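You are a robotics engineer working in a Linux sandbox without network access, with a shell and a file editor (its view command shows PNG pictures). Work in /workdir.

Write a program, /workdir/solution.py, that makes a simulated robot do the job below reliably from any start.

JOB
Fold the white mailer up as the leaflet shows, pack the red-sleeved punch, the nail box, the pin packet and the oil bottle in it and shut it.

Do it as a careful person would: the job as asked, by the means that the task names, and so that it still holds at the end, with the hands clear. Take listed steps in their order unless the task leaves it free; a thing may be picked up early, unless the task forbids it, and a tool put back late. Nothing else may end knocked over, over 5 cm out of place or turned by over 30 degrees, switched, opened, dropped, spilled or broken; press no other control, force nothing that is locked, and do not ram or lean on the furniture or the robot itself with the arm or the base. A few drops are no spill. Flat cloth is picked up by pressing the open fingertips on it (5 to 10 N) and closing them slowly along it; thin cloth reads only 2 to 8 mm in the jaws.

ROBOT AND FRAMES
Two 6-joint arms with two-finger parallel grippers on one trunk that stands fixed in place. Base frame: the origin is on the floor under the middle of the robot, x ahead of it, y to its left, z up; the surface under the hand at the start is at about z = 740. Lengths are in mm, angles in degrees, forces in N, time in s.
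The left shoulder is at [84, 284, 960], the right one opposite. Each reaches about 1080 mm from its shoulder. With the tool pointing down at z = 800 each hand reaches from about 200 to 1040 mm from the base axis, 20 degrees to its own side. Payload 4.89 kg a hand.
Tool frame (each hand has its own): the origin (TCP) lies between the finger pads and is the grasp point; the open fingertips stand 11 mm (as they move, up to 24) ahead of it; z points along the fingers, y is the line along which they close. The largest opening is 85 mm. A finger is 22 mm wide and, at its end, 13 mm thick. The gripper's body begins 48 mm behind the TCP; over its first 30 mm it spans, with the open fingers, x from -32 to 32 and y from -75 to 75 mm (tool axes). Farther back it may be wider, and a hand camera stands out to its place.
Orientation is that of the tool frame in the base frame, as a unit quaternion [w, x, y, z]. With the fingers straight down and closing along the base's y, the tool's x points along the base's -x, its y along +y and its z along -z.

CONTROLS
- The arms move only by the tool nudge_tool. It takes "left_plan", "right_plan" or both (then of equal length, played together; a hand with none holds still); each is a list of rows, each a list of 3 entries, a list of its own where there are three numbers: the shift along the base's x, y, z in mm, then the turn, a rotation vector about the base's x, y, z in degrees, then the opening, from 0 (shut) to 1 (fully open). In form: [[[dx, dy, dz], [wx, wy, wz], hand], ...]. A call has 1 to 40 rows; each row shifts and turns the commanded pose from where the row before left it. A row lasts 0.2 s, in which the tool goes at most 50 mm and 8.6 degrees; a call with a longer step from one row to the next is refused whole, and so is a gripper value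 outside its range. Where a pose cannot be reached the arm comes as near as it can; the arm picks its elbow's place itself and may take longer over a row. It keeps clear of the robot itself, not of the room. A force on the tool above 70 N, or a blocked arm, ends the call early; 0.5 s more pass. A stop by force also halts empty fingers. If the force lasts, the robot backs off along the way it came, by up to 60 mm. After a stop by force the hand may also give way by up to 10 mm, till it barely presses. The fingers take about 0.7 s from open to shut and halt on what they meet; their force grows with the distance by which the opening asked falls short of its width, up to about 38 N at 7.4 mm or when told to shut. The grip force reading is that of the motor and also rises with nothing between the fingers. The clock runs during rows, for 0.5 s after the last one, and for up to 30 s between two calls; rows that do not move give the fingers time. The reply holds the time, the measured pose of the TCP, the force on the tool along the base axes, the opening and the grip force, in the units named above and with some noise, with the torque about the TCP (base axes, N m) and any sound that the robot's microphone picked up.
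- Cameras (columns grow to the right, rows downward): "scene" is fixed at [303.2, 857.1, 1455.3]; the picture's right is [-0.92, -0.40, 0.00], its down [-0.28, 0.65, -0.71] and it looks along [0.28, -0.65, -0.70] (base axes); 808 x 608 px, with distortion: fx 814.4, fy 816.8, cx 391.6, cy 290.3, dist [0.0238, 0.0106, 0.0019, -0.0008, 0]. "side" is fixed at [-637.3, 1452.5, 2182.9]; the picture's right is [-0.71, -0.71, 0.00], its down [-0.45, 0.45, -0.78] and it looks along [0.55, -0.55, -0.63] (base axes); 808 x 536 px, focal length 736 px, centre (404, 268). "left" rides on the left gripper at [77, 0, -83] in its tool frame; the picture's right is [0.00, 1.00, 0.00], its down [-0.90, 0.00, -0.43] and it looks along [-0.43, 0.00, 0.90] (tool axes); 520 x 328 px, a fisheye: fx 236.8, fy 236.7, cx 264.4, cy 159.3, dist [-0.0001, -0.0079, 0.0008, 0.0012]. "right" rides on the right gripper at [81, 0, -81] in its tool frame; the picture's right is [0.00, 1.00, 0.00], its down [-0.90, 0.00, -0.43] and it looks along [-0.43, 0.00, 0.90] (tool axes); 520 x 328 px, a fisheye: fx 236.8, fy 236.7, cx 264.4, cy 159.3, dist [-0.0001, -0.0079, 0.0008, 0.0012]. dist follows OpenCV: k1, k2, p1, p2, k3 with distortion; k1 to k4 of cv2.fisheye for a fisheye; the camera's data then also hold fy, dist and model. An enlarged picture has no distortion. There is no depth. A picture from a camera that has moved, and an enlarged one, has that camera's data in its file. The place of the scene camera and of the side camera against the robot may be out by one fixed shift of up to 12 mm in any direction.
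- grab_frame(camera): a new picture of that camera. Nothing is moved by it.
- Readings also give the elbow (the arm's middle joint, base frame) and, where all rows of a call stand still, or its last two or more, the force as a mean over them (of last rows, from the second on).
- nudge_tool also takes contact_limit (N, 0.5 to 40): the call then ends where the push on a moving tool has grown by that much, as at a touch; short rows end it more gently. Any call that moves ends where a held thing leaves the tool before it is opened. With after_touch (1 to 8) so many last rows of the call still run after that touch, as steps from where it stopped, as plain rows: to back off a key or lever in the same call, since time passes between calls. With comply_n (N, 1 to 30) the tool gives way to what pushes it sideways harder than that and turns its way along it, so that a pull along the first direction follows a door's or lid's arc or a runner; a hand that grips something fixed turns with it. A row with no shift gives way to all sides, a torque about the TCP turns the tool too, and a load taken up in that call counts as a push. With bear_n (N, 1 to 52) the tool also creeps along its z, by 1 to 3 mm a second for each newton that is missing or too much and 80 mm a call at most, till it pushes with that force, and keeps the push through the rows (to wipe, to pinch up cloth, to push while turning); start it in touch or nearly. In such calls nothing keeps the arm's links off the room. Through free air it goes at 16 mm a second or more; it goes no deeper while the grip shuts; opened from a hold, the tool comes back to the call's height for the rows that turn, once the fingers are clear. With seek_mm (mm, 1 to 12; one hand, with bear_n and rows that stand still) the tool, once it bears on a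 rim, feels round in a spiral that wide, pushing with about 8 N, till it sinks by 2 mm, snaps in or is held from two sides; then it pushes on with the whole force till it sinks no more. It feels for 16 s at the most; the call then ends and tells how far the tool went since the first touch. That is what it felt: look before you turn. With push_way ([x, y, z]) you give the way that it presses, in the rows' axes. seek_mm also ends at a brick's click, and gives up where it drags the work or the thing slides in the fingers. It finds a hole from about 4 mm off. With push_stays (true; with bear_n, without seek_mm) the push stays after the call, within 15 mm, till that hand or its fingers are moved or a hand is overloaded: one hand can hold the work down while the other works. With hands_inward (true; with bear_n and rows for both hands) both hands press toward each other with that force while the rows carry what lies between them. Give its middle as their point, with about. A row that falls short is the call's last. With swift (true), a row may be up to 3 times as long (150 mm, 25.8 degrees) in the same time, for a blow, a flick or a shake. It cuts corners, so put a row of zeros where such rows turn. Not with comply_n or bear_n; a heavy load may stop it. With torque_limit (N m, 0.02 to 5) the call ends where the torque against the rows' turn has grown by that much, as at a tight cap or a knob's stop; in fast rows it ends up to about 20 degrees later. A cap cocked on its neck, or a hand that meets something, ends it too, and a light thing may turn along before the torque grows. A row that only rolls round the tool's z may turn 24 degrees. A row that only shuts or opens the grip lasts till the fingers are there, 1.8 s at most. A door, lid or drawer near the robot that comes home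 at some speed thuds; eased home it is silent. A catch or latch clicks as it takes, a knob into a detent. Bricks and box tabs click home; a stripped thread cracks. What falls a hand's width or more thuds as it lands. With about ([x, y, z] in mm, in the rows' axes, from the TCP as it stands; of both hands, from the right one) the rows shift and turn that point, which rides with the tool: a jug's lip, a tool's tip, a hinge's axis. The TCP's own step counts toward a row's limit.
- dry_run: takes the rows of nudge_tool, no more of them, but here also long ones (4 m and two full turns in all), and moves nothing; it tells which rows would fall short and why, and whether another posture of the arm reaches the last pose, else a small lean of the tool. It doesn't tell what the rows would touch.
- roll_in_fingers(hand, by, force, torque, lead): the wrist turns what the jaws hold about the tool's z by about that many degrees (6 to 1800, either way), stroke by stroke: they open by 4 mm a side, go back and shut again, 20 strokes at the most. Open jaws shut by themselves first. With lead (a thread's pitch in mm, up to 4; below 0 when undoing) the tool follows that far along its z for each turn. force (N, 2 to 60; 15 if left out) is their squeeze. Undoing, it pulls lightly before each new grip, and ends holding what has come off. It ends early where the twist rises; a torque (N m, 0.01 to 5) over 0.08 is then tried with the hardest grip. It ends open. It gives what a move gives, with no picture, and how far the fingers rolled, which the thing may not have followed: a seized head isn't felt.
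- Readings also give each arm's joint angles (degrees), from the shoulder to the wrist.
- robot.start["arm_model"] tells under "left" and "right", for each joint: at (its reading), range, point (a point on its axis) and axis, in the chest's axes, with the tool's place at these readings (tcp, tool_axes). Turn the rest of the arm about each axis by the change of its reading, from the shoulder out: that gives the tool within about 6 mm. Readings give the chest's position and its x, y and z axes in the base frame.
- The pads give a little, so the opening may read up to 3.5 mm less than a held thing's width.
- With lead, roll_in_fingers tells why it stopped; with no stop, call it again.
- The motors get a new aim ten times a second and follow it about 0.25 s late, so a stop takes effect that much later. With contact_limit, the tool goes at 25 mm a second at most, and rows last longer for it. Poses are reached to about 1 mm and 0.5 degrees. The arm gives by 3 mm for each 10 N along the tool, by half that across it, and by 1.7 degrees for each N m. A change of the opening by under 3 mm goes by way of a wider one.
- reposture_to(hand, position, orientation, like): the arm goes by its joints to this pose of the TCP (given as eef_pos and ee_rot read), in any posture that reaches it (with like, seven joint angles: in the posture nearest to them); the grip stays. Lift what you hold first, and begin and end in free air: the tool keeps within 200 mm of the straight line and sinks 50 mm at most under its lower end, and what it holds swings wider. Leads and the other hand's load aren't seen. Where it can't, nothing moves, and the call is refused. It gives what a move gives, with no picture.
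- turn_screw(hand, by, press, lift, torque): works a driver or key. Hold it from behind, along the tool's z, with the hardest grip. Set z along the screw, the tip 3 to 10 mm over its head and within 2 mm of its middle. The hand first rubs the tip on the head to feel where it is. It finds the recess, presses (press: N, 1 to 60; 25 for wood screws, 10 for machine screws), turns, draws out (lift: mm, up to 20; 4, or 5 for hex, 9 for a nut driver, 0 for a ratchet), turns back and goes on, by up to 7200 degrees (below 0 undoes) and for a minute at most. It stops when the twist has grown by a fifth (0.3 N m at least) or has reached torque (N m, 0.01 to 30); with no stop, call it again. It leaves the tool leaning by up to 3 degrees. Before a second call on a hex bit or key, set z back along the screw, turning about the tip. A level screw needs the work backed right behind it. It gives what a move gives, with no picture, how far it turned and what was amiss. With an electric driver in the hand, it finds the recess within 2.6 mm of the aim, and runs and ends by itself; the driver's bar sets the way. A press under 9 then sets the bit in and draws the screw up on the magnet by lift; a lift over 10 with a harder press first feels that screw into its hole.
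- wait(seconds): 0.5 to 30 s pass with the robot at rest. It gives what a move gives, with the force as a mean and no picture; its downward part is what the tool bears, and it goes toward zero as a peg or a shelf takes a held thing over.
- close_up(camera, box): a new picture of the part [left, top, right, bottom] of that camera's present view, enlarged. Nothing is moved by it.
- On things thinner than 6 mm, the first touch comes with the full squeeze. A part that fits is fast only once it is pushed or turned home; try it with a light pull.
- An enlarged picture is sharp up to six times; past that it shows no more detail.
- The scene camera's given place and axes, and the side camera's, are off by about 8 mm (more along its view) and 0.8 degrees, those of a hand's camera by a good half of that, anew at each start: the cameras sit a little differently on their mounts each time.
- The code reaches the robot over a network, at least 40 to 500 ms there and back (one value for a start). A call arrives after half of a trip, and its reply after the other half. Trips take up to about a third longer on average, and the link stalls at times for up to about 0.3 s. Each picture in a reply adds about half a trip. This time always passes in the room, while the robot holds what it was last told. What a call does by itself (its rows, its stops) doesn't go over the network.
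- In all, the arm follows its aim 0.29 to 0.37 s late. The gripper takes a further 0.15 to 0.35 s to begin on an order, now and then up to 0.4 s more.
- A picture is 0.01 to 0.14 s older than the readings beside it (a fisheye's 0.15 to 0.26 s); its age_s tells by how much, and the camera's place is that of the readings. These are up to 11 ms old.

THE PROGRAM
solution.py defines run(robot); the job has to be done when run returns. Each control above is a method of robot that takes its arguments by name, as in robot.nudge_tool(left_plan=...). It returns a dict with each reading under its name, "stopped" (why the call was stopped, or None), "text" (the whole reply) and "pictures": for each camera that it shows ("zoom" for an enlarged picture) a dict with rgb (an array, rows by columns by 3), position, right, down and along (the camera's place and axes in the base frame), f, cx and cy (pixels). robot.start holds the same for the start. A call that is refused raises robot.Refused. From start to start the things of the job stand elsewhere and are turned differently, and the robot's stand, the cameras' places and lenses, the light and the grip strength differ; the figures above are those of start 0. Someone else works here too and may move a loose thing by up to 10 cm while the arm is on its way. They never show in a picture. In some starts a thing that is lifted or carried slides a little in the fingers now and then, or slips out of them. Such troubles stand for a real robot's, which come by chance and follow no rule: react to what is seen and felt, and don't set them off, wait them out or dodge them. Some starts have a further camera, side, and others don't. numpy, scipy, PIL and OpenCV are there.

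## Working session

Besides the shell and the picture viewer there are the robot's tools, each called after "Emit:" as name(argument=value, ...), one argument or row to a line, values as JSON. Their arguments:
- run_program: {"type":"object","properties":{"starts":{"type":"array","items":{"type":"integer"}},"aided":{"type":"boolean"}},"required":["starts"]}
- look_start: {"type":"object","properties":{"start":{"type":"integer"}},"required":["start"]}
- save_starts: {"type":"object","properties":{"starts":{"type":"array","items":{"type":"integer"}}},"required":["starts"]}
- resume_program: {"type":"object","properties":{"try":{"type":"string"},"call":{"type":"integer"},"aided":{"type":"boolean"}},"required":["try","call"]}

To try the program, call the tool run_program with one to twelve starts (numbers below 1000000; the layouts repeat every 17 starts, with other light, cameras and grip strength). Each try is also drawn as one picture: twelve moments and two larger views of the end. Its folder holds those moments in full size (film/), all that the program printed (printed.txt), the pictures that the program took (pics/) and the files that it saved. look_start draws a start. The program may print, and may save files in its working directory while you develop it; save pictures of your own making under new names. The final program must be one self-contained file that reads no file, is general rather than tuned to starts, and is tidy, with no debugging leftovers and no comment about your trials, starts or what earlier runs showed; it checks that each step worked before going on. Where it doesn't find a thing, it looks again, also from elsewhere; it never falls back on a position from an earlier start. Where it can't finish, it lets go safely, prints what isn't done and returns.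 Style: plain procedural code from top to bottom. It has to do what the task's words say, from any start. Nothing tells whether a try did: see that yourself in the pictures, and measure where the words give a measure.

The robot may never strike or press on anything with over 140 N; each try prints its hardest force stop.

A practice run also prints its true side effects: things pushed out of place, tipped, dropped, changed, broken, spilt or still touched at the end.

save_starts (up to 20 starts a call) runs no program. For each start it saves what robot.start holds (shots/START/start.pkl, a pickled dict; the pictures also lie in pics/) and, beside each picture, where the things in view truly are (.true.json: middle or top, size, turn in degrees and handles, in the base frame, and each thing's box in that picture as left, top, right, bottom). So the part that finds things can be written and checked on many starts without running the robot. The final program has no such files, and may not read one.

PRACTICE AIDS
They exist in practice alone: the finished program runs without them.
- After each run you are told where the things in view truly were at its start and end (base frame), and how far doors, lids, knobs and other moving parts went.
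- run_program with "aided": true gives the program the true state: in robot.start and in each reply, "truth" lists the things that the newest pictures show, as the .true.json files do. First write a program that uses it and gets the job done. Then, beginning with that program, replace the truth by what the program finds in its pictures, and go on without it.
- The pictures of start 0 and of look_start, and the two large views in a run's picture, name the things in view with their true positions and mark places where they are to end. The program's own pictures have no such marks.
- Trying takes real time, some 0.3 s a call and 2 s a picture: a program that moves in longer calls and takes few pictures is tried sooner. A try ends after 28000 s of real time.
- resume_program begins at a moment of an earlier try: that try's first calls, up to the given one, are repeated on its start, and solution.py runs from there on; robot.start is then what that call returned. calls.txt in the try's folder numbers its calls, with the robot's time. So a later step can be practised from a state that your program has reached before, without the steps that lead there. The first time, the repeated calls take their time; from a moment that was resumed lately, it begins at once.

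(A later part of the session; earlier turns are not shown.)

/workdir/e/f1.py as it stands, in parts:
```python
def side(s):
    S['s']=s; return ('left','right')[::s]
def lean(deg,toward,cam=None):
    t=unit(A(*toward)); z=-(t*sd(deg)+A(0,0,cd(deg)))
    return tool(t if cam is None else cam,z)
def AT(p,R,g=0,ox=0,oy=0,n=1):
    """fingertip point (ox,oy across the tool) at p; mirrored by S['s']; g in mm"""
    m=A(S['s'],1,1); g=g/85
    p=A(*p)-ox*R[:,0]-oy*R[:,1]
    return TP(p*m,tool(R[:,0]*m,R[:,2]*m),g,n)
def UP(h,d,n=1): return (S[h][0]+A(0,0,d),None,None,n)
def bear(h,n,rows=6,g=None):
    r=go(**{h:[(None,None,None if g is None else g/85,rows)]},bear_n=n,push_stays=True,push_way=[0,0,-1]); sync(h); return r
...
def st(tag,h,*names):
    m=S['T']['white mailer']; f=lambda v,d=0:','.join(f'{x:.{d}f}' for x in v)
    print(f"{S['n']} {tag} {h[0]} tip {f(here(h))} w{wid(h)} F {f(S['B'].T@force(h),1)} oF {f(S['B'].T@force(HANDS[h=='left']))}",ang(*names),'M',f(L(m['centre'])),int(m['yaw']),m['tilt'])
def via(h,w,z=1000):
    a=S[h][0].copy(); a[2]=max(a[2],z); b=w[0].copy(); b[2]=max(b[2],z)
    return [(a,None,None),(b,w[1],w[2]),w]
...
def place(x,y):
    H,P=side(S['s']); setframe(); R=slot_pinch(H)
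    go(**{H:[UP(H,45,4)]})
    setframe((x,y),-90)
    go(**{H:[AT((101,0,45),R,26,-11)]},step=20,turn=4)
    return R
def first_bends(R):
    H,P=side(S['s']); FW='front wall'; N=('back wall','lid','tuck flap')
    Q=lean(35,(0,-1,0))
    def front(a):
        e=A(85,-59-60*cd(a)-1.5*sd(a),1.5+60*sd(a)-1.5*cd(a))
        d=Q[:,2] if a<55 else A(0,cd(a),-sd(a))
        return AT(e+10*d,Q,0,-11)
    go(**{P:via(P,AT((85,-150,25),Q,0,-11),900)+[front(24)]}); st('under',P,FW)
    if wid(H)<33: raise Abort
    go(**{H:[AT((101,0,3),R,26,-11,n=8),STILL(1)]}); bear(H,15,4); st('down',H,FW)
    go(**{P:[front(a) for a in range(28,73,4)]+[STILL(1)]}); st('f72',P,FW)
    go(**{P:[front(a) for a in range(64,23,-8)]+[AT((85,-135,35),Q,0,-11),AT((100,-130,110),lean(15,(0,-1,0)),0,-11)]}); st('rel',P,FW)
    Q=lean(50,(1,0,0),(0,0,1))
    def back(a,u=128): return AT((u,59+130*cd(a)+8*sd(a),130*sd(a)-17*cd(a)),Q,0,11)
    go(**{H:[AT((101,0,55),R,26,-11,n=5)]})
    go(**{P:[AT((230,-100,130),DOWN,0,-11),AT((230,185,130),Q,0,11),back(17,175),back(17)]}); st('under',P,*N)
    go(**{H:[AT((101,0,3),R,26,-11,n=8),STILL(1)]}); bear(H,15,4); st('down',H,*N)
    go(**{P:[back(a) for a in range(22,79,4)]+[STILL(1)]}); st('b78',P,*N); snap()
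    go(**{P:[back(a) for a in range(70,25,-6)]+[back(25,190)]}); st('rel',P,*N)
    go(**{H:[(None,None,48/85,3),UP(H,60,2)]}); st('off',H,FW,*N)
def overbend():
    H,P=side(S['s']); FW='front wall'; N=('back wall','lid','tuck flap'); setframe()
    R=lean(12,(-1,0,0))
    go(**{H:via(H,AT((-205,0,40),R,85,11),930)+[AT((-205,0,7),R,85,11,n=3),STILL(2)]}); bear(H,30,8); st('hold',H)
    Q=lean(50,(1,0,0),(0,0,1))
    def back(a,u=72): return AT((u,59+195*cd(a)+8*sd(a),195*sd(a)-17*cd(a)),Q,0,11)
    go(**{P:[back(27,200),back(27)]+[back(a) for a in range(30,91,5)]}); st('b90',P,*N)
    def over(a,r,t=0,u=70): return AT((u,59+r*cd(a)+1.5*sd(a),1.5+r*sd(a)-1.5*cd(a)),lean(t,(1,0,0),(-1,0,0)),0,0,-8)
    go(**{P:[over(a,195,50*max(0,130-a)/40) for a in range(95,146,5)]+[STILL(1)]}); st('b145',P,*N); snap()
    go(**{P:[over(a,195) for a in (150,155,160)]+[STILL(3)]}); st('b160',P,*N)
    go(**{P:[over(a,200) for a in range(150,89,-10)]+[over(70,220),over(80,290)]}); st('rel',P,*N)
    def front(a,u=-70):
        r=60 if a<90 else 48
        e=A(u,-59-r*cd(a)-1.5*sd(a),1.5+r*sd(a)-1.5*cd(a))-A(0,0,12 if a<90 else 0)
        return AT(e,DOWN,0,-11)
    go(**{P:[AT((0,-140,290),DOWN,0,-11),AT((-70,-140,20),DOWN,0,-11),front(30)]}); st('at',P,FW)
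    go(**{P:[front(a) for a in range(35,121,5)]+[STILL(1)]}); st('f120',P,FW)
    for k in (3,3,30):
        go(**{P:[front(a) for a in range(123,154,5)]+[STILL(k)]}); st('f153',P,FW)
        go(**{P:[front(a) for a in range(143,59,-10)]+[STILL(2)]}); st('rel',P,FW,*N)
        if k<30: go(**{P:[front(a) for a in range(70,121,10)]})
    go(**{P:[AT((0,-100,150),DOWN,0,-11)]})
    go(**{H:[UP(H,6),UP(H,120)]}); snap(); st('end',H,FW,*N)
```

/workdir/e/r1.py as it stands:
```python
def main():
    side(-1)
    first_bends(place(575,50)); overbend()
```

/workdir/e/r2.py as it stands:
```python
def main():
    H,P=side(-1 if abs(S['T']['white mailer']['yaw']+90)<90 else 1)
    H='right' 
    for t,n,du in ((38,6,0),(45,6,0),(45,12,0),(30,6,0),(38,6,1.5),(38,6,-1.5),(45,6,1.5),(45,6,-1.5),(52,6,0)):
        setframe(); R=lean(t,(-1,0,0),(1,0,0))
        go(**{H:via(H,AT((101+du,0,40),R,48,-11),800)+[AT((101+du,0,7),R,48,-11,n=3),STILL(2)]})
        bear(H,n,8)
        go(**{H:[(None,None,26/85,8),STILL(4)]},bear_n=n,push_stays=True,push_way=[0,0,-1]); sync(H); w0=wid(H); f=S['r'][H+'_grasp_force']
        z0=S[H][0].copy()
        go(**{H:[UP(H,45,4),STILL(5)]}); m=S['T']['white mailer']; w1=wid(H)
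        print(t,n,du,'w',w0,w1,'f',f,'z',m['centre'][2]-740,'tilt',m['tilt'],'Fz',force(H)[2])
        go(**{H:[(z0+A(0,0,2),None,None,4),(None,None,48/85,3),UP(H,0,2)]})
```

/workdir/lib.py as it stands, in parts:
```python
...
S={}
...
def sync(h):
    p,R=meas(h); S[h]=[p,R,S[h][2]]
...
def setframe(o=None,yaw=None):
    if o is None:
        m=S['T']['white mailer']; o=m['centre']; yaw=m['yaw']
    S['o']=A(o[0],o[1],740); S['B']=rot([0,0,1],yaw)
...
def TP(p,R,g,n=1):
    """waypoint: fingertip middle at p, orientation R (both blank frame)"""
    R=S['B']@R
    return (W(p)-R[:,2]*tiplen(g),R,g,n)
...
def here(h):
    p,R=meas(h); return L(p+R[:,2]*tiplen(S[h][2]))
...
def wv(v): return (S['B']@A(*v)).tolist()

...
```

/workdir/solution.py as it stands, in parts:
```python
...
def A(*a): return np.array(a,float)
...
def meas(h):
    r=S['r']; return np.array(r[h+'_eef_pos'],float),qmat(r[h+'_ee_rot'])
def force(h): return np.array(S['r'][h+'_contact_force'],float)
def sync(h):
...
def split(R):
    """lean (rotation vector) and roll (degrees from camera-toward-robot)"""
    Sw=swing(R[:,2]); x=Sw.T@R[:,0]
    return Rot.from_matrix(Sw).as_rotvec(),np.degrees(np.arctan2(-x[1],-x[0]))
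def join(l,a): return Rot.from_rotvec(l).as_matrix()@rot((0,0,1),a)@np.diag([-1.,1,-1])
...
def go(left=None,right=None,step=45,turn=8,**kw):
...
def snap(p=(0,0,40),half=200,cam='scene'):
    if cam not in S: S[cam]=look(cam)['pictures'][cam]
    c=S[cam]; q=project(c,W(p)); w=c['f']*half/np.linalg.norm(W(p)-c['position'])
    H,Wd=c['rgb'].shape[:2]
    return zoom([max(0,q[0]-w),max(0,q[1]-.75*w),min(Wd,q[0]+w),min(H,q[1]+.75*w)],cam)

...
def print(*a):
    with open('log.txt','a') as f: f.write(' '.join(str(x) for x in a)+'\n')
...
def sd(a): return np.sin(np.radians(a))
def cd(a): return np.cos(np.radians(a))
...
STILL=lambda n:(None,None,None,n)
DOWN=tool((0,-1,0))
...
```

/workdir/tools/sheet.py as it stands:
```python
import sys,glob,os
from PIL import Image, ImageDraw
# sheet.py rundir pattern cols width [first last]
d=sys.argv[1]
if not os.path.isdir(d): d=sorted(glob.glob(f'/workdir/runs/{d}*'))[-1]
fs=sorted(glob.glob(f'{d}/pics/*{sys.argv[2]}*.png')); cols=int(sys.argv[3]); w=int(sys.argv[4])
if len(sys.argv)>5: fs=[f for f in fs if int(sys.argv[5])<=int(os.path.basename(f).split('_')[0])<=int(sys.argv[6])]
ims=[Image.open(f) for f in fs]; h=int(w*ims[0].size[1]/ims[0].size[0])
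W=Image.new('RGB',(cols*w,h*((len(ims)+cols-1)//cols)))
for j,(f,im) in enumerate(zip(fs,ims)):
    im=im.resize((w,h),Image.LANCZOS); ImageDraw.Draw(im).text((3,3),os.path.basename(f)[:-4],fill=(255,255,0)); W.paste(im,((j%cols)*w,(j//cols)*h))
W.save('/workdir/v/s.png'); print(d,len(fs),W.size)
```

Emit:
run_program(
  starts=[13],
  aided=true,
)

```text
start 13: the program ran to its end; ended at 42 s after 14 calls; force stops 1, the hardest at 70 N; side effects: set box is still touched; picture: runs/025_start13/film.png
truly, at the start (base frame, mm): white mailer middle [678.0, -26.0, 741.0], turned -70.0 degrees; red-sleeved punch middle [560.0, -279.0, 762.0], turned -135.0 degrees; white mailer inside top [682.0, -25.0, 743.0], turned -70.0 degrees; nail box middle [677.0, 343.0, 751.0], turned 31.0 degrees; pin packet middle [753.0, 247.0, 749.0], turned 126.0 degrees; oil bottle middle [860.0, 235.0, 749.0], turned 138.0 degrees; white mailer front wall middle [594.0, -57.0, 741.0], turned to 0.0 degrees (shut 90.0, open 0.0); white mailer right front ear middle [640.0, -179.0, 741.0], turned to -0.0 degrees (shut 90.0, open 0.0); punch rest middle [560.0, -279.0, 745.0], turned -135.0 degrees; white mailer right outer wall middle [726.0, -156.0, 741.0], turned to -0.0 degrees (shut 90.0, open 0.0); white mailer left front ear middle [550.0, 67.0, 741.0], turned to -0.0 degrees (shut 90.0, open 0.0); white mailer right wall top middle [738.0, -188.0, 741.0], turned to 0.0 degrees (shut 90.0, open 0.0); white mailer right inner wall middle [749.0, -220.0, 741.0], turned to 0.0 degrees (shut 90.0, open 0.0); leaflet middle [934.0, 509.0, 873.0], turned -91.0 degrees; white mailer left outer wall middle [630.0, 105.0, 741.0], turned to -0.0 degrees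 (shut 90.0, open 0.0); white mailer back wall middle [762.0, 5.0, 741.0], turned to -0.0 degrees (shut 90.0, open 0.0)
truly, at the end (base frame, mm): white mailer middle [575.0, 50.0, 789.0], turned -90.0 degrees; red-sleeved punch middle [560.0, -279.0, 762.0], turned -135.0 degrees; white mailer inside top [579.0, 50.0, 790.0], turned -90.0 degrees; nail box middle [677.0, 343.0, 751.0], turned 31.0 degrees; pin packet middle [758.0, 238.0, 749.0], turned 121.0 degrees; oil bottle middle [860.0, 235.0, 749.0], turned 138.0 degrees; white mailer left outer wall middle [574.0, 189.0, 789.0], turned to 0.1 degrees (shut 90.0, open 0.0); white mailer left wall top middle [574.0, 223.0, 789.0], turned to -0.0 degrees (shut 90.0, open 0.0); white mailer left lid wing middle [753.0, 170.0, 784.0], turned to 0.0 degrees (shut 90.0, open 0.0); white mailer left front ear middle [491.0, 181.0, 807.0], turned to 0.0 degrees (shut 90.0, open 0.0); white mailer left back ear middle [662.0, 182.0, 787.0], turned to 0.0 degrees (shut 90.0, open 0.0); white mailer left inner wall middle [574.0, 257.0, 789.0], turned to -0.0 degrees (shut 90.0, open 0.0); white mailer front wall middle [491.0, 50.0, 808.0], turned to 32.8 degrees (shut 90.0, open 0.0); white mailer back wall middle [664.0, 51.0, 787.0], turned to -0.3 degrees (shut 90.0, open 0.0); white mailer lid middle [752.0, 51.0, 784.0], turned to 0.3 degrees (shut 90.0, open 0.0); white mailer tuck flap middle [836.0, 51.0, 782.0], turned to -0.0 degrees (shut 90.0, open 0.0)
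truly, parts that move: white mailer front wall turns from 90 (shut) to 0 (open) degrees: 0 at the start, 0 to 0 on the way, 0 at the end; white mailer right front ear turns from 90 (shut) to 0 (open) degrees: -0 at the start, -0 to -0 on the way, -0 at the end; white mailer right outer wall turns from 90 (shut) to 0 (open) degrees: -0 at the start, -0 to -0 on the way, -0 at the end; white mailer left front ear turns from 90 (shut) to 0 (open) degrees: -0 at the start, -0 to -0 on the way, 0 at the end; white mailer right wall top turns from 90 (shut) to 0 (open) degrees: 0 at the start, 0 to 0 on the way, 0 at the end; white mailer right inner wall turns from 90 (shut) to 0 (open) degrees: 0 at the start, 0 to 0 on the way, 0 at the end; white mailer left outer wall turns from 90 (shut) to 0 (open) degrees: -0 at the start, -0 to -0 on the way, 0 at the end; white mailer back wall turns from 90 (shut) to 0 (open) degrees: -0 at the start, -0 to -0 on the way, 0 at the end
```

```bash
cd /workdir && ./lg |tail -n +7; python3 tools/sheet.py 025 '*zoom' 3 600
```

```text
stopped in row 22 (left hand): the force on the tool passed its limit at 70 N (the readings are from after the stop); the commanded pose is now the measured one
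ABORT 14
/workdir/runs/025_start13 1 (1800, 452)
```

```bash
cd /workdir && sed -i 's/side(-1)/side(1)/' e/r1.py && ./mk e/f1.py e/r1.py
```

```text
(no output)
```

Emit:
run_program(
  starts=[13],
  aided=true,
)

```text
start 13: the program ran to its end; ended at 115 s after 39 calls; force stops 0; side effects: none; picture: runs/026_start13/film.png
truly, at the start (base frame, mm): white mailer middle [678.0, -26.0, 741.0], turned -70.0 degrees; red-sleeved punch middle [560.0, -279.0, 762.0], turned -135.0 degrees; white mailer inside top [682.0, -25.0, 743.0], turned -70.0 degrees; nail box middle [677.0, 343.0, 751.0], turned 31.0 degrees; pin packet middle [753.0, 247.0, 749.0], turned 126.0 degrees; oil bottle middle [860.0, 235.0, 749.0], turned 138.0 degrees; white mailer front wall middle [594.0, -57.0, 741.0], turned to 0.0 degrees (shut 90.0, open 0.0); white mailer right front ear middle [640.0, -179.0, 741.0], turned to -0.0 degrees (shut 90.0, open 0.0); punch rest middle [560.0, -279.0, 745.0], turned -135.0 degrees; white mailer right outer wall middle [726.0, -156.0, 741.0], turned to -0.0 degrees (shut 90.0, open 0.0); white mailer left front ear middle [550.0, 67.0, 741.0], turned to -0.0 degrees (shut 90.0, open 0.0); white mailer right wall top middle [738.0, -188.0, 741.0], turned to 0.0 degrees (shut 90.0, open 0.0); white mailer right inner wall middle [749.0, -220.0, 741.0], turned to 0.0 degrees (shut 90.0, open 0.0); leaflet middle [934.0, 509.0, 873.0], turned -91.0 degrees; white mailer left outer wall middle [630.0, 105.0, 741.0], turned to -0.0 degrees (shut 90.0, open 0.0); white mailer back wall middle [762.0, 5.0, 741.0], turned to -0.0 degrees (shut 90.0, open 0.0)
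truly, at the end (base frame, mm): white mailer middle [578.0, 52.0, 742.0], turned -89.0 degrees; red-sleeved punch middle [560.0, -279.0, 762.0], turned -135.0 degrees; white mailer inside top [582.0, 52.0, 743.0], turned -89.0 degrees; nail box middle [677.0, 343.0, 751.0], turned 31.0 degrees; pin packet middle [753.0, 247.0, 749.0], turned 126.0 degrees; oil bottle middle [860.0, 235.0, 749.0], turned 138.0 degrees; white mailer left inner wall middle [576.0, 258.0, 742.0], turned to 0.5 degrees (shut 90.0, open 0.0); white mailer left wall top middle [576.0, 225.0, 742.0], turned to -0.5 degrees (shut 90.0, open 0.0); white mailer left front ear middle [512.0, 182.0, 770.0], turned to -5.6 degrees (shut 90.0, open 0.0); white mailer left outer wall middle [576.0, 191.0, 742.0], turned to 0.0 degrees (shut 90.0, open 0.0); white mailer front wall middle [516.0, 51.0, 772.0], turned to 85.3 degrees (shut 90.0, open 0.0); white mailer left back ear middle [665.0, 184.0, 742.0], turned to 1.2 degrees (shut 90.0, open 0.0); white mailer right front ear middle [515.0, -80.0, 770.0], turned to -5.6 degrees (shut 90.0, open 0.0); white mailer left lid wing middle [755.0, 173.0, 742.0], turned to 0.0 degrees (shut 90.0, open 0.0); white mailer back wall middle [667.0, 53.0, 742.0], turned to -0.0 degrees (shut 90.0, open 0.0); white mailer right outer wall middle [579.0, -87.0, 742.0], turned to -0.0 degrees (shut 90.0, open 0.0)
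truly, parts that move: white mailer front wall turns from 90 (shut) to 0 (open) degrees: 0 at the start, 0 to 0 on the way, 0 at the end; white mailer right front ear turns from 90 (shut) to 0 (open) degrees: -0 at the start, -0 to -0 on the way, -0 at the end; white mailer right outer wall turns from 90 (shut) to 0 (open) degrees: -0 at the start, -0 to -0 on the way, -0 at the end; white mailer left front ear turns from 90 (shut) to 0 (open) degrees: -0 at the start, -0 to -0 on the way, -0 at the end; white mailer right wall top turns from 90 (shut) to 0 (open) degrees: 0 at the start, 0 to 0 on the way, 0 at the end; white mailer right inner wall turns from 90 (shut) to 0 (open) degrees: 0 at the start, 0 to 0 on the way, 0 at the end; white mailer left outer wall turns from 90 (shut) to 0 (open) degrees: -0 at the start, -0 to -0 on the way, -0 at the end; white mailer back wall turns from 90 (shut) to 0 (open) degrees: -0 at the start, -0 to -0 on the way, 0 at the end
```

```bash
cd /workdir && ./lg ; python3 tools/sheet.py 026 '*zoom' 3 600
```

```text
026_start13 08:00
3 pinch l tip 112,2,7 w36.9 F -1.3,-0.7,6.9 oF -1,1,1  M 2,2,2 -70 0
6 under r tip 86,-118,9 w0.0 F 1.0,-0.7,-0.3 oF -1,-0,-1 fw=0.0 M -1,-1,45 -90 0
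8 down l tip 109,2,8 w36.9 F -0.4,0.1,12.6 oF 0,-2,0 fw=19.7 M -2,1,2 -90 1
9 f72 r tip 84,-85,41 w0.0 F 1.2,-4.4,-2.4 oF -1,0,14 fw=68.3 M -2,2,1 -90 0
10 rel r tip 98,-140,108 w0.0 F 0.4,0.4,0.1 oF -2,1,14 fw=32.4 M -2,2,1 -90 0
12 under r tip 132,188,13 w0.0 F -0.6,0.1,-0.1 oF 0,-0,-1 bw=-0.2 l=0.4 tf=-0.0 M -2,0,51 -91 1
14 down l tip 109,-1,6 w36.9 F -1.4,0.9,15.4 oF 0,0,-2 bw=8.7 l=3.7 tf=-0.0 M -2,-1,1 -90 0
15 b78 r tip 134,94,118 w0.0 F 0.3,-0.5,0.0 oF -2,-0,13 bw=0.0 l=0.4 tf=-0.0? M -1,-1,1 -90 0
18 rel r tip 199,180,33 w0.0 F 0.6,1.1,0.2 oF -1,-1,15 bw=0.0 l=0.4 tf=-0.0? M -1,0,1 -90 0
19 off l tip 108,-1,64 w48.0 F 0.0,1.0,-0.2 oF -0,1,0 fw=32.3 bw=-0.0 l=0.3 tf=-0.0? M -2,0,2 -90 0
21 hold l tip -192,-0,4 w85.9 F 1.8,-8.2,31.0 oF -0,-0,1  M 0,0,2 -90 0
22 b90 r tip 78,68,188 w0.0 F -0.3,-0.1,1.4 oF -0,-4,30 bw=-0.0 l=0.3? tf=-0.0? M 0,0,2 -90 0
23 b145 r tip 70,-90,117 w0.0 F -0.2,0.4,-0.3 oF 0,-5,29 bw=-0.0? l=0.3? tf=-0.0? M 0,0,2 -90 0
25 b160 r tip 70,-113,72 w0.0 F -0.3,-0.1,0.1 oF 1,-4,30 bw=-0.0? l=0.3? tf=-0.0? M 0,0,2 -90 0
26 rel r tip 73,121,286 w0.0 F 0.0,0.3,-0.4 oF -0,-4,29 bw=-0.0 l=0.3 tf=-0.0? M 0,0,2 -90 0
27 at r tip -68,-124,20 w0.0 F 0.6,-0.8,-0.1 oF -0,-6,30 fw=32.2 M 0,0,2 -90 0
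28 f120 r tip -69,-47,47 w0.0 F -1.0,-3.1,1.6 oF 1,-3,30 fw=117.3 M 0,1,2 -90 0
29 f153 r tip -70,-29,32 w0.0 F 3.7,-9.2,11.5 oF -0,-3,29 fw=142.7 M 0,2,1 -90 0
30 rel r tip -69,-97,43 w0.0 F 0.3,-0.2,-0.4 oF 0,-4,29 fw=75.0 bw=-0.0 l=0.3? tf=-0.0? M 0,2,2 -90 0
32 f153 r tip -70,-31,32 w0.0 F -2.4,-8.6,9.2 oF 0,-3,29 fw=142.0 M 0,3,1 -89 0
33 rel r tip -68,-98,46 w0.0 F 0.3,0.2,0.2 oF 1,-3,30 fw=79.1 bw=-0.0 l=0.3? tf=-0.0? M 0,3,2 -89 0
35 f153 r tip -69,-29,30 w0.0 F -1.4,-5.5,9.0 oF 1,-3,29 fw=144.5 M 0,3,1 -89 0
36 rel r tip -68,-99,43 w0.0 F -0.1,0.1,-0.8 oF -0,-3,30 fw=85.3 bw=-0.0 l=0.3? tf=-0.0? M 0,3,2 -89 0
39 end l tip -194,-4,112 w85.2 F -0.2,-0.4,-0.2 oF 0,-0,-0 fw=85.3? bw=-0.0? l=0.3? tf=-0.0? M 0,3,2 -89 0
/workdir/runs/026_start13 3 (1800, 452)
```

```bash
cd /workdir
cat > tools/mock.py <<'E'
"""usage: mock.py 'python statements' ; runs solution.py's functions against an IK-only robot"""
import sys,os,numpy as np,builtins
sys.path.insert(0,os.path.dirname(__file__)); import kin
from scipy.spatial.transform import Rotation as Rot
def segd(a,b,c,d):
    t=np.linspace(0,1,9)[:,None]; P=a+(b-a)*t; v=d-c
    s=np.clip((P-c)@v/(v@v),0,1)[:,None]; return np.linalg.norm(P-c-s*v,axis=1).min()
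class Robot:
    class Refused(Exception): pass
    def __init__(s,x,y,yaw=-90):
        s.q={h:kin.q0(h) for h in ('left','right')}; s.P={h:list(kin.fk(h,s.q[h])[:2])+[1.] for h in s.q}; s.n=0; s.m=(x,y,yaw); s.start=s.reply(); s.w={}
    def reply(s):
        r=dict(t=s.n,text='',stopped=None,truth=[dict(name='white mailer',centre=[s.m[0],s.m[1],741],yaw=s.m[2],tilt=0)])
        for h,(p,R,g) in s.P.items():
            q=Rot.from_matrix(R).as_quat(); r[h+'_eef_pos']=p.copy(); r[h+'_ee_rot']=q[[3,0,1,2]]; r[h+'_width']=36.8 if abs(g*85-26)<.1 else g*85
            r[h+'_contact_force']=[0,0,0]; r[h+'_ft_torque']=[0,0,0]; r[h+'_grasp_force']=0; r[h+'_joint angles']=list(s.q[h])
        return r
    def caps(s,h):
        p,R,P,Ax=kin.fk(h,s.q[h]); z=R[:,2]
        lat=Ax[3]*np.sign((P[4]-P[3])@Ax[3])
        return [('fore',P[2]+lat*120,P[3]+lat*0,45),('w1',P[3]-lat*30,P[4],45),('w2',P[4],P[5]-z*100,45),('w3',P[5]-z*140,p-z*110,42),
                ('lnk',p-z*75-R[:,1]*58,p-z*75+R[:,1]*58,24),('bod',p-z*70,p-z*110,36),('cam',p-z*85+R[:,0]*40,p-z*85+R[:,0]*80,24),('fin',p+z*15,p-z*50,12)]
    def warn(s,k,v,txt):
        k=(s.n,k)
        if k not in s.w or v>s.w[k][0]: s.w[k]=(v,txt)
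    def nudge_tool(s,left_plan=None,right_plan=None,**kw):
        s.n+=1; f=sys._getframe(); names=[]
        while f: names.append(f'{f.f_code.co_name}:{f.f_lineno}'); f=f.f_back
        s.at=' '.join(n for n in names[1:4] if not n.startswith(('go:','<')))
        for i in range(len(left_plan or right_plan)):
            for h,pl in (('left',left_plan),('right',right_plan)):
                if not pl: continue
                d,w,g=pl[i]; p,R,_=s.P[h]; s.P[h]=[p+d,Rot.from_rotvec(np.radians(w)).as_matrix()@R,g]
                q,e=kin.ik(h,*s.P[h][:2],s.q[h]); s.q[h]=q; T=f'{s.at} {h} row {i} q={np.round(q).astype(int).tolist()}'
                if e>1.5: s.warn(h+'e',e,f'SHORT {e:.0f} '+T)
                elif q[2]<18: s.warn(h+'s',-q[2],'stretch '+T)
                if q[2]>150: s.warn(h+'c',q[2],'curl '+T)
                if abs(q[4])<15 or abs(q[4])>160: s.warn(h+'w',1,'wrist '+T)
                for nm,a,b,r in s.caps(h):
                    lo=min(a[2],b[2])-r-740
                    if nm!='fin' and lo<8: s.warn(h+'t',-lo,f'low {nm} {lo:.0f} '+T)
            c=min((segd(a,b,c,d)-r-k,n,m) for n,a,b,r in s.caps('left') for m,c,d,k in s.caps('right'))
            if c[0]<15: s.warn('x',-c[0],f'near {c[0]:.0f} {c[1]}-{c[2]} {s.at} row {i}')
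        return s.reply()
    def wait(s,**k): return s.reply()
if __name__=='__main__':
    src=open('solution.py').read()
    for code in sys.argv[2:]:
        G={}; exec(src,G); G['print']=lambda *a:None; G['snap']=G['look']=G['st']=lambda *a,**k:None
        x,y=map(float,code.split(',')[:2]); r=Robot(x,y); G['init'](r); G['X0'],G['Y0']=x,y; G['SG']=int(code.split(',')[2]); G['setframe'](); G['side'](G['SG'])
        exec(sys.argv[1],G); print('==',code,r.n,'calls')
        for k,v in r.w.items(): print('  ',k[0],v[1])
E
python3 - <<'E'
s=open('e/f1.py').read()
old=s[s.index("    Q=lean(50,(1,0,0),(0,0,1))"):s.index("    go(**{H:[(None,None,48/85,3),UP(H,60,2)]})")]
new='''    go(**{H:[AT((101,0,55),R,26,-11,n=5)]})
    go(**{P:[AT((230,-100,130),DOWN,0,-11),AT((200,250,130),QB,0,11),back(10,60),back(10)]}); st('under',P,*N)
    go(**{H:[AT((101,0,3),R,26,-11,n=8),STILL(1)]}); bear(H,15,4); st('down',H,*N)
    go(**{P:[back(a) for a in range(14,79,4)]+[STILL(1)]}); st('b78',P,*N); snap()
    go(**{P:[back(a) for a in range(70,25,-6)]+[back(25,70)]}); st('rel',P,*N)
'''
s=s.replace(old,new)
s=s.replace("def first_bends(R):","QB=lean(48,(cd(22),sd(22),0),(0,0,1))\ndef back(a,out=0): return AT(A(72,59+195*cd(a)+8*sd(a),195*sd(a)-14*cd(a))+out*A(cd(22),sd(22),0),QB,0,11)\ndef first_bends(R):")
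old=s[s.index("    Q=lean(50,(1,0,0),(0,0,1))"):s.index("    go(**{P:[over(a,195,50")]
new='''    go(**{P:[back(25,70),back(25)]+[back(a) for a in range(30,91,5)]}); st('b90',P,*N)
    def over(a,r,t=0,u=70): return AT((u,59+r*cd(a)+1.5*sd(a),1.5+r*sd(a)-1.5*cd(a)),lean(t,(cd(22),sd(22),0),(-1,0,0)),0,0,-8)
'''
s=s.replace(old,new).replace("over(a,195,50*max","over(a,195,48*max")
s=s.replace("(150,155,160)]+[STILL(3)]}); st('b160',P,*N)","(150,155,160)]+[STILL(3)]}); st('b160',P,*N)\n    go(**{P:[STILL(40)]}); st('b160',P,*N)")
old=s[s.index("    for k in (3,3,30):"):s.index("    go(**{P:[AT((0,-100,150)")]
new='''    for k in (50,3,3):
        go(**{P:[front(a) for a in range(123,149,5)]+[STILL(k)]}); st('f148',P,FW)
        go(**{P:[front(a) for a in range(143,59,-10)]+[STILL(2)]}); st('rel',P,FW,*N)
        go(**{P:[front(a) for a in range(70,121,10)]})
    go(**{P:[front(a) for a in range(120,59,-10)]+[STILL(2)]})
'''
s=s.replace(old,new)
open('e/f1.py','w').write(s)
E
./mk e/f1.py e/r1.py; time python3 tools/mock.py 'first_bends(place(X0,Y0)); overbend()' 575,50,1 575,-40,1 575,50,-1 540,-40,1 540,50,1
```

```text
== 575,50,1 39 calls
== 575,-40,1 39 calls
== 575,50,-1 39 calls
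== 540,-40,1 39 calls
== 540,50,1 39 calls
real	0m11.744s
user	0m11.680s
sys	0m0.168s
```

Emit:
resume_program(
  try="026_start13",
  call=0,
  aided=true,
)

```text
refused: call: 1 to 39 in that try
```

```bash
cd /workdir && ./lg ; python3 tools/sheet.py 027 '*zoom' 3 600
```

```text
026_start13 08:02
3 pinch l tip 112,2,7 w36.9 F -1.3,-0.7,6.9 oF -1,1,1  M 2,2,2 -70 0
6 under r tip 86,-118,9 w0.0 F 1.0,-0.7,-0.3 oF -1,-0,-1 fw=0.0 M -1,-1,45 -90 0
8 down l tip 109,2,8 w36.9 F -0.4,0.1,12.6 oF 0,-2,0 fw=19.7 M -2,1,2 -90 1
9 f72 r tip 84,-85,41 w0.0 F 1.2,-4.4,-2.4 oF -1,0,14 fw=68.3 M -2,2,1 -90 0
10 rel r tip 98,-140,108 w0.0 F 0.4,0.4,0.1 oF -2,1,14 fw=32.4 M -2,2,1 -90 0
12 under r tip 132,188,13 w0.0 F -0.6,0.1,-0.1 oF 0,-0,-1 bw=-0.2 l=0.4 tf=-0.0 M -2,0,51 -91 1
14 down l tip 109,-1,6 w36.9 F -1.4,0.9,15.4 oF 0,0,-2 bw=8.7 l=3.7 tf=-0.0 M -2,-1,1 -90 0
15 b78 r tip 134,94,118 w0.0 F 0.3,-0.5,0.0 oF -2,-0,13 bw=0.0 l=0.4 tf=-0.0? M -1,-1,1 -90 0
18 rel r tip 199,180,33 w0.0 F 0.6,1.1,0.2 oF -1,-1,15 bw=0.0 l=0.4 tf=-0.0? M -1,0,1 -90 0
19 off l tip 108,-1,64 w48.0 F 0.0,1.0,-0.2 oF -0,1,0 fw=32.3 bw=-0.0 l=0.3 tf=-0.0? M -2,0,2 -90 0
21 hold l tip -192,-0,4 w85.9 F 1.8,-8.2,31.0 oF -0,-0,1  M 0,0,2 -90 0
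22 b90 r tip 78,68,188 w0.0 F -0.3,-0.1,1.4 oF -0,-4,30 bw=-0.0 l=0.3? tf=-0.0? M 0,0,2 -90 0
23 b145 r tip 70,-90,117 w0.0 F -0.2,0.4,-0.3 oF 0,-5,29 bw=-0.0? l=0.3? tf=-0.0? M 0,0,2 -90 0
25 b160 r tip 70,-113,72 w0.0 F -0.3,-0.1,0.1 oF 1,-4,30 bw=-0.0? l=0.3? tf=-0.0? M 0,0,2 -90 0
26 rel r tip 73,121,286 w0.0 F 0.0,0.3,-0.4 oF -0,-4,29 bw=-0.0 l=0.3 tf=-0.0? M 0,0,2 -90 0
27 at r tip -68,-124,20 w0.0 F 0.6,-0.8,-0.1 oF -0,-6,30 fw=32.2 M 0,0,2 -90 0
28 f120 r tip -69,-47,47 w0.0 F -1.0,-3.1,1.6 oF 1,-3,30 fw=117.3 M 0,1,2 -90 0
29 f153 r tip -70,-29,32 w0.0 F 3.7,-9.2,11.5 oF -0,-3,29 fw=142.7 M 0,2,1 -90 0
30 rel r tip -69,-97,43 w0.0 F 0.3,-0.2,-0.4 oF 0,-4,29 fw=75.0 bw=-0.0 l=0.3? tf=-0.0? M 0,2,2 -90 0
32 f153 r tip -70,-31,32 w0.0 F -2.4,-8.6,9.2 oF 0,-3,29 fw=142.0 M 0,3,1 -89 0
33 rel r tip -68,-98,46 w0.0 F 0.3,0.2,0.2 oF 1,-3,30 fw=79.1 bw=-0.0 l=0.3? tf=-0.0? M 0,3,2 -89 0
35 f153 r tip -69,-29,30 w0.0 F -1.4,-5.5,9.0 oF 1,-3,29 fw=144.5 M 0,3,1 -89 0
36 rel r tip -68,-99,43 w0.0 F -0.1,0.1,-0.8 oF -0,-3,30 fw=85.3 bw=-0.0 l=0.3? tf=-0.0? M 0,3,2 -89 0
39 end l tip -194,-4,112 w85.2 F -0.2,-0.4,-0.2 oF 0,-0,-0 fw=85.3? bw=-0.0? l=0.3? tf=-0.0? M 0,3,2 -89 0Traceback (most recent call last):
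  File "/workdir/tools/sheet.py", line 5, in <module>
    if not os.path.isdir(d): d=sorted(glob.glob(f'/workdir/runs/{d}*'))[-1]
                               ~~~~~~~~~~~~~~~~~~~~~~~~~~~~~~~~~~~~~~~~^^^^
IndexError: list index out of range
```

Emit:
run_program(
  starts=[13],
  aided=true,
)

```text
start 13: the program ran to its end; ended at 133 s after 43 calls; force stops 0; side effects: none; picture: runs/027_start13/film.png
truly, at the start (base frame, mm): white mailer middle [678.0, -26.0, 741.0], turned -70.0 degrees; red-sleeved punch middle [560.0, -279.0, 762.0], turned -135.0 degrees; white mailer inside top [682.0, -25.0, 743.0], turned -70.0 degrees; nail box middle [677.0, 343.0, 751.0], turned 31.0 degrees; pin packet middle [753.0, 247.0, 749.0], turned 126.0 degrees; oil bottle middle [860.0, 235.0, 749.0], turned 138.0 degrees; white mailer front wall middle [594.0, -57.0, 741.0], turned to 0.0 degrees (shut 90.0, open 0.0); white mailer right front ear middle [640.0, -179.0, 741.0], turned to -0.0 degrees (shut 90.0, open 0.0); punch rest middle [560.0, -279.0, 745.0], turned -135.0 degrees; white mailer right outer wall middle [726.0, -156.0, 741.0], turned to -0.0 degrees (shut 90.0, open 0.0); white mailer left front ear middle [550.0, 67.0, 741.0], turned to -0.0 degrees (shut 90.0, open 0.0); white mailer right wall top middle [738.0, -188.0, 741.0], turned to 0.0 degrees (shut 90.0, open 0.0); white mailer right inner wall middle [749.0, -220.0, 741.0], turned to 0.0 degrees (shut 90.0, open 0.0); leaflet middle [934.0, 509.0, 873.0], turned -91.0 degrees; white mailer left outer wall middle [630.0, 105.0, 741.0], turned to -0.0 degrees (shut 90.0, open 0.0); white mailer back wall middle [762.0, 5.0, 741.0], turned to -0.0 degrees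 (shut 90.0, open 0.0)
truly, at the end (base frame, mm): white mailer middle [577.0, 50.0, 741.0], turned -90.0 degrees; red-sleeved punch middle [560.0, -279.0, 762.0], turned -135.0 degrees; white mailer inside top [581.0, 50.0, 743.0], turned -90.0 degrees; nail box middle [677.0, 343.0, 751.0], turned 31.0 degrees; pin packet middle [753.0, 247.0, 749.0], turned 126.0 degrees; oil bottle middle [860.0, 235.0, 749.0], turned 138.0 degrees; white mailer left lid wing middle [637.0, 170.0, 860.0], turned to 0.0 degrees (shut 90.0, open 0.0); white mailer left inner wall middle [576.0, 256.0, 742.0], turned to 0.7 degrees (shut 90.0, open 0.0); white mailer left wall top middle [576.0, 223.0, 742.0], turned to -0.7 degrees (shut 90.0, open 0.0); white mailer left front ear middle [514.0, 181.0, 770.0], turned to -0.9 degrees (shut 90.0, open 0.0); white mailer left back ear middle [640.0, 182.0, 770.0], turned to -0.8 degrees (shut 90.0, open 0.0); white mailer left outer wall middle [576.0, 189.0, 742.0], turned to 0.1 degrees (shut 90.0, open 0.0); white mailer front wall middle [515.0, 50.0, 772.0], turned to 83.8 degrees (shut 90.0, open 0.0); white mailer tuck flap middle [627.0, 50.0, 943.0], turned to 1.3 degrees (shut 90.0, open 0.0); white mailer lid middle [637.0, 51.0, 859.0], turned to 14.4 degrees (shut 90.0, open 0.0); white mailer right front ear middle [515.0, -81.0, 770.0], turned to -0.9 degrees (shut 90.0, open 0.0)
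truly, parts that move: white mailer front wall turns from 90 (shut) to 0 (open) degrees: 0 at the start, 0 to 0 on the way, 0 at the end; white mailer right front ear turns from 90 (shut) to 0 (open) degrees: -0 at the start, -0 to -0 on the way, -0 at the end; white mailer right outer wall turns from 90 (shut) to 0 (open) degrees: -0 at the start, -0 to -0 on the way, -0 at the end; white mailer left front ear turns from 90 (shut) to 0 (open) degrees: -0 at the start, -0 to -0 on the way, -0 at the end; white mailer right wall top turns from 90 (shut) to 0 (open) degrees: 0 at the start, 0 to 0 on the way, 0 at the end; white mailer right inner wall turns from 90 (shut) to 0 (open) degrees: 0 at the start, 0 to 0 on the way, 0 at the end; white mailer left outer wall turns from 90 (shut) to 0 (open) degrees: -0 at the start, -0 to -0 on the way, -0 at the end; white mailer back wall turns from 90 (shut) to 0 (open) degrees: -0 at the start, -0 to -0 on the way, 0 at the end
```

```bash
cd /workdir && ./lg | tail -n +7; python3 tools/sheet.py 027 '*zoom' 3 600
```

```text
12 under r tip 75,257,11 w0.0 F 0.9,-0.9,-0.7 oF -1,1,-1 bw=-0.5 l=0.4 tf=-0.0 M -2,0,49 -90 0
14 down l tip 109,2,7 w36.9 F -1.9,0.6,14.7 oF 1,1,-0 bw=7.4 l=5.8 tf=0.4 M -1,0,1 -90 0
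15 b78 r tip 75,112,181 w0.0 F -0.7,1.3,0.3 oF -1,-0,14 bw=71.5 l=10.3 tf=1.0 M 0,1,2 -90 0
18 rel r tip 143,268,64 w0.0 F 1.0,0.6,-0.6 oF -2,-0,14 bw=30.3 l=0.6 tf=1.0 M 0,1,1 -90 0
19 off l tip 108,-1,64 w47.4 F -0.6,-0.4,0.5 oF -0,0,0 fw=32.5 bw=30.0 l=0.6 tf=1.0 M 0,0,2 -90 0
21 hold l tip -194,-2,4 w86.2 F -0.0,-4.1,31.0 oF 0,-0,-0  M 0,1,2 -90 0
22 b90 r tip 78,70,189 w0.0 F 0.2,1.7,-0.1 oF -0,-6,32 bw=30.0? l=7.7 tf=1.0 M 0,1,5 -90 2
23 b145 r tip 68,-92,116 w0.0 F -1.2,0.4,1.1 oF 0,-5,31 bw=30.0? l=11.7 tf=1.2 M 0,0,2 -90 0
25 b160 r tip 69,-112,72 w0.0 F -1.3,0.2,1.7 oF -0,-4,31 bw=30.0? l=29.1 tf=1.4 M 0,0,2 -90 0
26 b160 r tip 69,-112,72 w0.0 F -0.2,0.7,0.6 oF 1,-4,31 bw=30.0? l=29.1 tf=1.4 M 0,0,2 -90 0
27 rel r tip 68,118,286 w0.0 F -0.8,-0.4,-0.6 oF 0,-4,29 bw=82.4 l=14.5 tf=1.4 M 0,1,2 -90 0
28 at r tip -68,-122,19 w0.0 F 0.2,-0.8,-0.3 oF 0,-4,31 fw=32.4 M 0,1,2 -90 0
29 f120 r tip -70,-47,47 w0.0 F 0.7,-3.8,2.9 oF -0,-4,30 fw=116.5 M 0,1,2 -90 0
31 f148 r tip -69,-29,35 w0.0 F 0.8,-2.9,6.3 oF -0,-4,30 fw=141.2 M 0,2,1 -90 0
32 rel r tip -68,-98,47 w0.0 F -0.5,0.2,0.0 oF 0,-4,30 fw=83.8 bw=82.4 l=14.5 tf=1.4? M 0,2,2 -90 0
34 f148 r tip -68,-32,34 w0.0 F 0.3,-5.2,5.7 oF 1,-3,31 fw=139.4 M 0,2,1 -90 0
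35 rel r tip -70,-99,47 w0.0 F 0.7,-0.7,0.3 oF 0,-3,31 fw=83.8 bw=82.4 l=14.5 tf=1.4? M 0,2,2 -90 0
37 f148 r tip -70,-30,34 w0.0 F 1.1,-6.3,6.7 oF 0,-2,30 fw=140.5 M 0,2,1 -90 0
38 rel r tip -70,-100,44 w0.0 F -1.9,-0.4,0.4 oF 0,-2,30 fw=83.8 bw=82.4 l=14.4 tf=1.4? M 0,2,2 -90 0
43 end l tip -194,-4,111 w84.1 F 0.2,-0.4,-0.4 oF -1,-0,-0 fw=83.8? bw=82.4? l=14.4? tf=1.3? M 0,2,1 -90 0
/workdir/runs/027_start13 3 (1800, 452)
```

View /workdir/v/s.png

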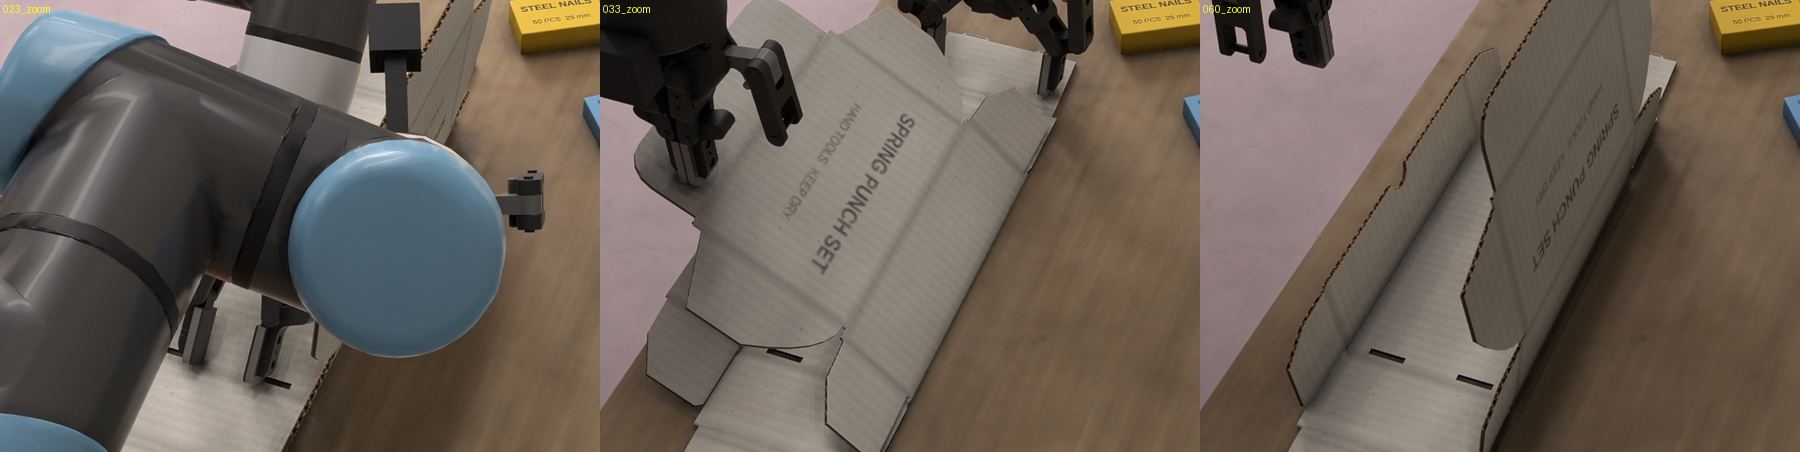

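```bash
cd /workdir
python3 - <<'E'
s=open('e/f1.py').read()
old=s[s.index("    go(**{P:[over(a,195,48"):s.index("    def front(a,u=-70)")]
new='''    go(**{P:[over(a,195,48*max(0,130-a)/40) for a in range(95,136,5)]})
    def wall(a,r,u=-30): return AT((u,59+r*cd(a)+1.5*sd(a),1.5+r*sd(a)-1.5*cd(a)),lean(25,(0,1,0),(-1,0,0)),0,0,8)
    go(**{P:[wall(133,190,60),wall(131,60),wall(140,50),wall(147,50),STILL(30)]},step=25); st('b147',P,*N); snap()
    go(**{P:[wall(131,60),wall(125,190,60)]+[over(a,200) for a in range(120,89,-10)]+[over(70,220),over(80,290)]},step=25); st('rel',P,*N)
'''
s=s.replace(old,new)
old=s[s.index("    for k in (50,3,3):"):s.index("    go(**{H:[UP(H,6),UP(H,120)]})")]
new='''    go(**{P:[front(a) for a in range(125,151,5)]+[STILL(34)]}); st('f150',P,FW)
    go(**{P:[front(a) for a in range(143,59,-10)]+[AT((0,-100,150),DOWN,0,-11)]}); st('rel',P,FW,*N)
'''
s=s.replace(old,new)
s+='''
def nm(n): return ('left ','','right ')[S['s']+1]+n
def wall_pinch(H,u=-55):
    R=lean(10,(-1,0,0))
    go(**{H:via(H,AT((u,-61,85),R,40),900)+[AT((u,-60,28),R,40,n=3),AT((u,-59,28),R,20,n=2),AT((u,-59,28),R,0,n=4),STILL(2)]}); bear(H,8,4); st('wp',H,'front wall')
def let_go(H,g=40):
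    go(**{H:[(None,None,g/85,3),UP(H,110,3)]})
def ears(P):
    N=(nm('front ear'),nm('back ear'),'front wall','back wall')
    def front(a,z=22):
        o=1.5+11*abs(cd(a))+12*abs(sd(a))
        return AT((104.8+34*cd(a)+o*sd(a),-59+34*sd(a)-o*cd(a),z),DOWN)
    go(**{P:via(P,front(-25,90),900)+[front(-25)]+[front(a) for a in range(-15,146,10)]+[front(150),STILL(25)]}); st('fe',P,*N)
    go(**{P:[front(a) for a in range(140,59,-20)]+[front(55,110)]}); st('rel',P,*N)
    def back(a,z=16,r=34):
        b=min(a,90); R=lean(30-b/9,(cd(b),-sd(b),0)); o=1.5+12*cd(a-b)+11*sd(a-b)
        return AT((104.8+r*cd(a)+o*sd(a),61-r*sd(a)+o*cd(a),z),R)
    go(**{P:[AT((215,0,110),lean(20,(1,0,0))),AT((215,90,60),lean(30,(1,0,0))),AT((150,90,16),lean(30,(1,0,0)))]+[back(a) for a in range(0,141,10)]+[back(150),STILL(25)]}); st('be',P,*N); snap((0,0,40),150)
    go(**{P:[back(a) for a in range(140,59,-20)]+[AT((175,15,40),lean(20,(0,-1,0))),AT((200,0,130),DOWN)]}); st('rel',P,*N)
def roll(P):
    N=(nm('outer wall'),nm('wall top'),nm('inner wall'),nm('back ear'),'back wall')
    F=lambda u,z,g=0,n=1: AT((u,0,z),DOWN,g,0,g/2+8,n)
    go(**{P:via(P,F(243,40),860)+[F(243,6,0,2),STILL(1)]}); bear(P,3,6); z0=here(P)[2]
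    go(**{P:[F(238,z0+.3,0,2),STILL(1)]})
    kw=dict(bear_n=6,push_way=wv((-S['s'],0,0)),push_stays=True)
    go(**{P:[STILL(6)]},**kw); sync(P); st('push',P,*N)
    u0=here(P)[0]*S['s']-8; z0=here(P)[2]
    go(**{P:[F(u0-125*(1-cd(a)),z0+125*sd(a)) for a in np.arange(1.5,27.1,1.5)]},**kw); sync(P); st('up',P,*N)
    go(**{P:[F(109.8+124*cd(a),1.5+124*sd(a)-min(18,a-25)) for a in range(31,92,6)]}); st('90',P,*N)
    go(**{P:[F(105-43*sd(b)+3*cd(b),64+43*cd(b)+2*sd(b),min(43,b)) for b in range(0,91,10)]+[STILL(2)]}); st('top',P,*N); snap((0,0,40),150)
    G=lambda u,z,o=113,n=1: AT(((u+o)/2,0,z),DOWN,o-u,n=n)
    for u,z in ((70,38),(80,28),(92,22)):
        go(**{P:[G(u,z,113,5),STILL(2)]}); st('dn',P,*N)
    r=go(**{P:[G(98,22,111.8,3),G(104.9,22,104.9,5),STILL(3)]}); st('shut',P,*N); snap((0,0,40),150)
    go(**{P:[G(90,22,120,3),G(90,130,120,3)]}); st('rel',P,*N); snap((0,0,40),150)
'''
open('e/f1.py','w').write(s)
E
cat > e/r1.py <<'E'
def main():
    setframe(); H,P=side(1)
    overbend(); setframe()
    wall_pinch(H); setframe(); ears(P); let_go(H); go(**{H:[AT((-200,-60,170),DOWN)]})
    H,P=side(-1); setframe(); wall_pinch(H,-45); setframe(); ears(P); setframe(); roll(P)
E
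./mk e/f1.py e/r1.py; python3 tools/mock.py 'main()' 575,50,1 560,-40,1; sed -n 17,22p runs/027*/calls.txt
```

```text
== 575,50,1 42 calls
   13 near -26 lnk-lnk wall_pinch:247 main:281 row 4
   14 near -3 w3-lnk bear:183 wall_pinch:247 row 0
   15 near -3 w3-lnk ears:255 main:281 row 0
== 560,-40,1 42 calls
   13 near -26 lnk-lnk wall_pinch:247 main:281 row 4
   14 near -3 w3-lnk bear:183 wall_pinch:247 row 0
   15 near -3 w3-lnk ears:255 main:281 row 0
17 45.6 s close_up
18 48.8 s nudge_tool
19 51.5 s nudge_tool
20 59.3 s nudge_tool
21 61.6 s nudge_tool
22 66.5 s nudge_tool
```

```bash
cd /workdir && cat >> e/f1.py <<'E'
def park(h,g=0):
    s=1 if h=='right' else -1
    go(**{h:[(np.r_[S[h][0][:2],max(S[h][0][2],870)],None,None),TP((s*230,-70,150),DOWN,g/85)]})
E
cat > e/r1.py <<'E'
def main():
    setframe(); H,P=side(1)
    overbend(); setframe(); park(P)
    wall_pinch(H); setframe(); ears(P); let_go(H); park(H)
    H,P=side(-1); setframe(); wall_pinch(H,-45); setframe(); ears(P); setframe(); roll(P)
E
./mk e/f1.py e/r1.py; python3 tools/mock.py 'main()' 575,50,1 560,-40,1
```

```text
== 575,50,1 43 calls
== 560,-40,1 43 calls
```

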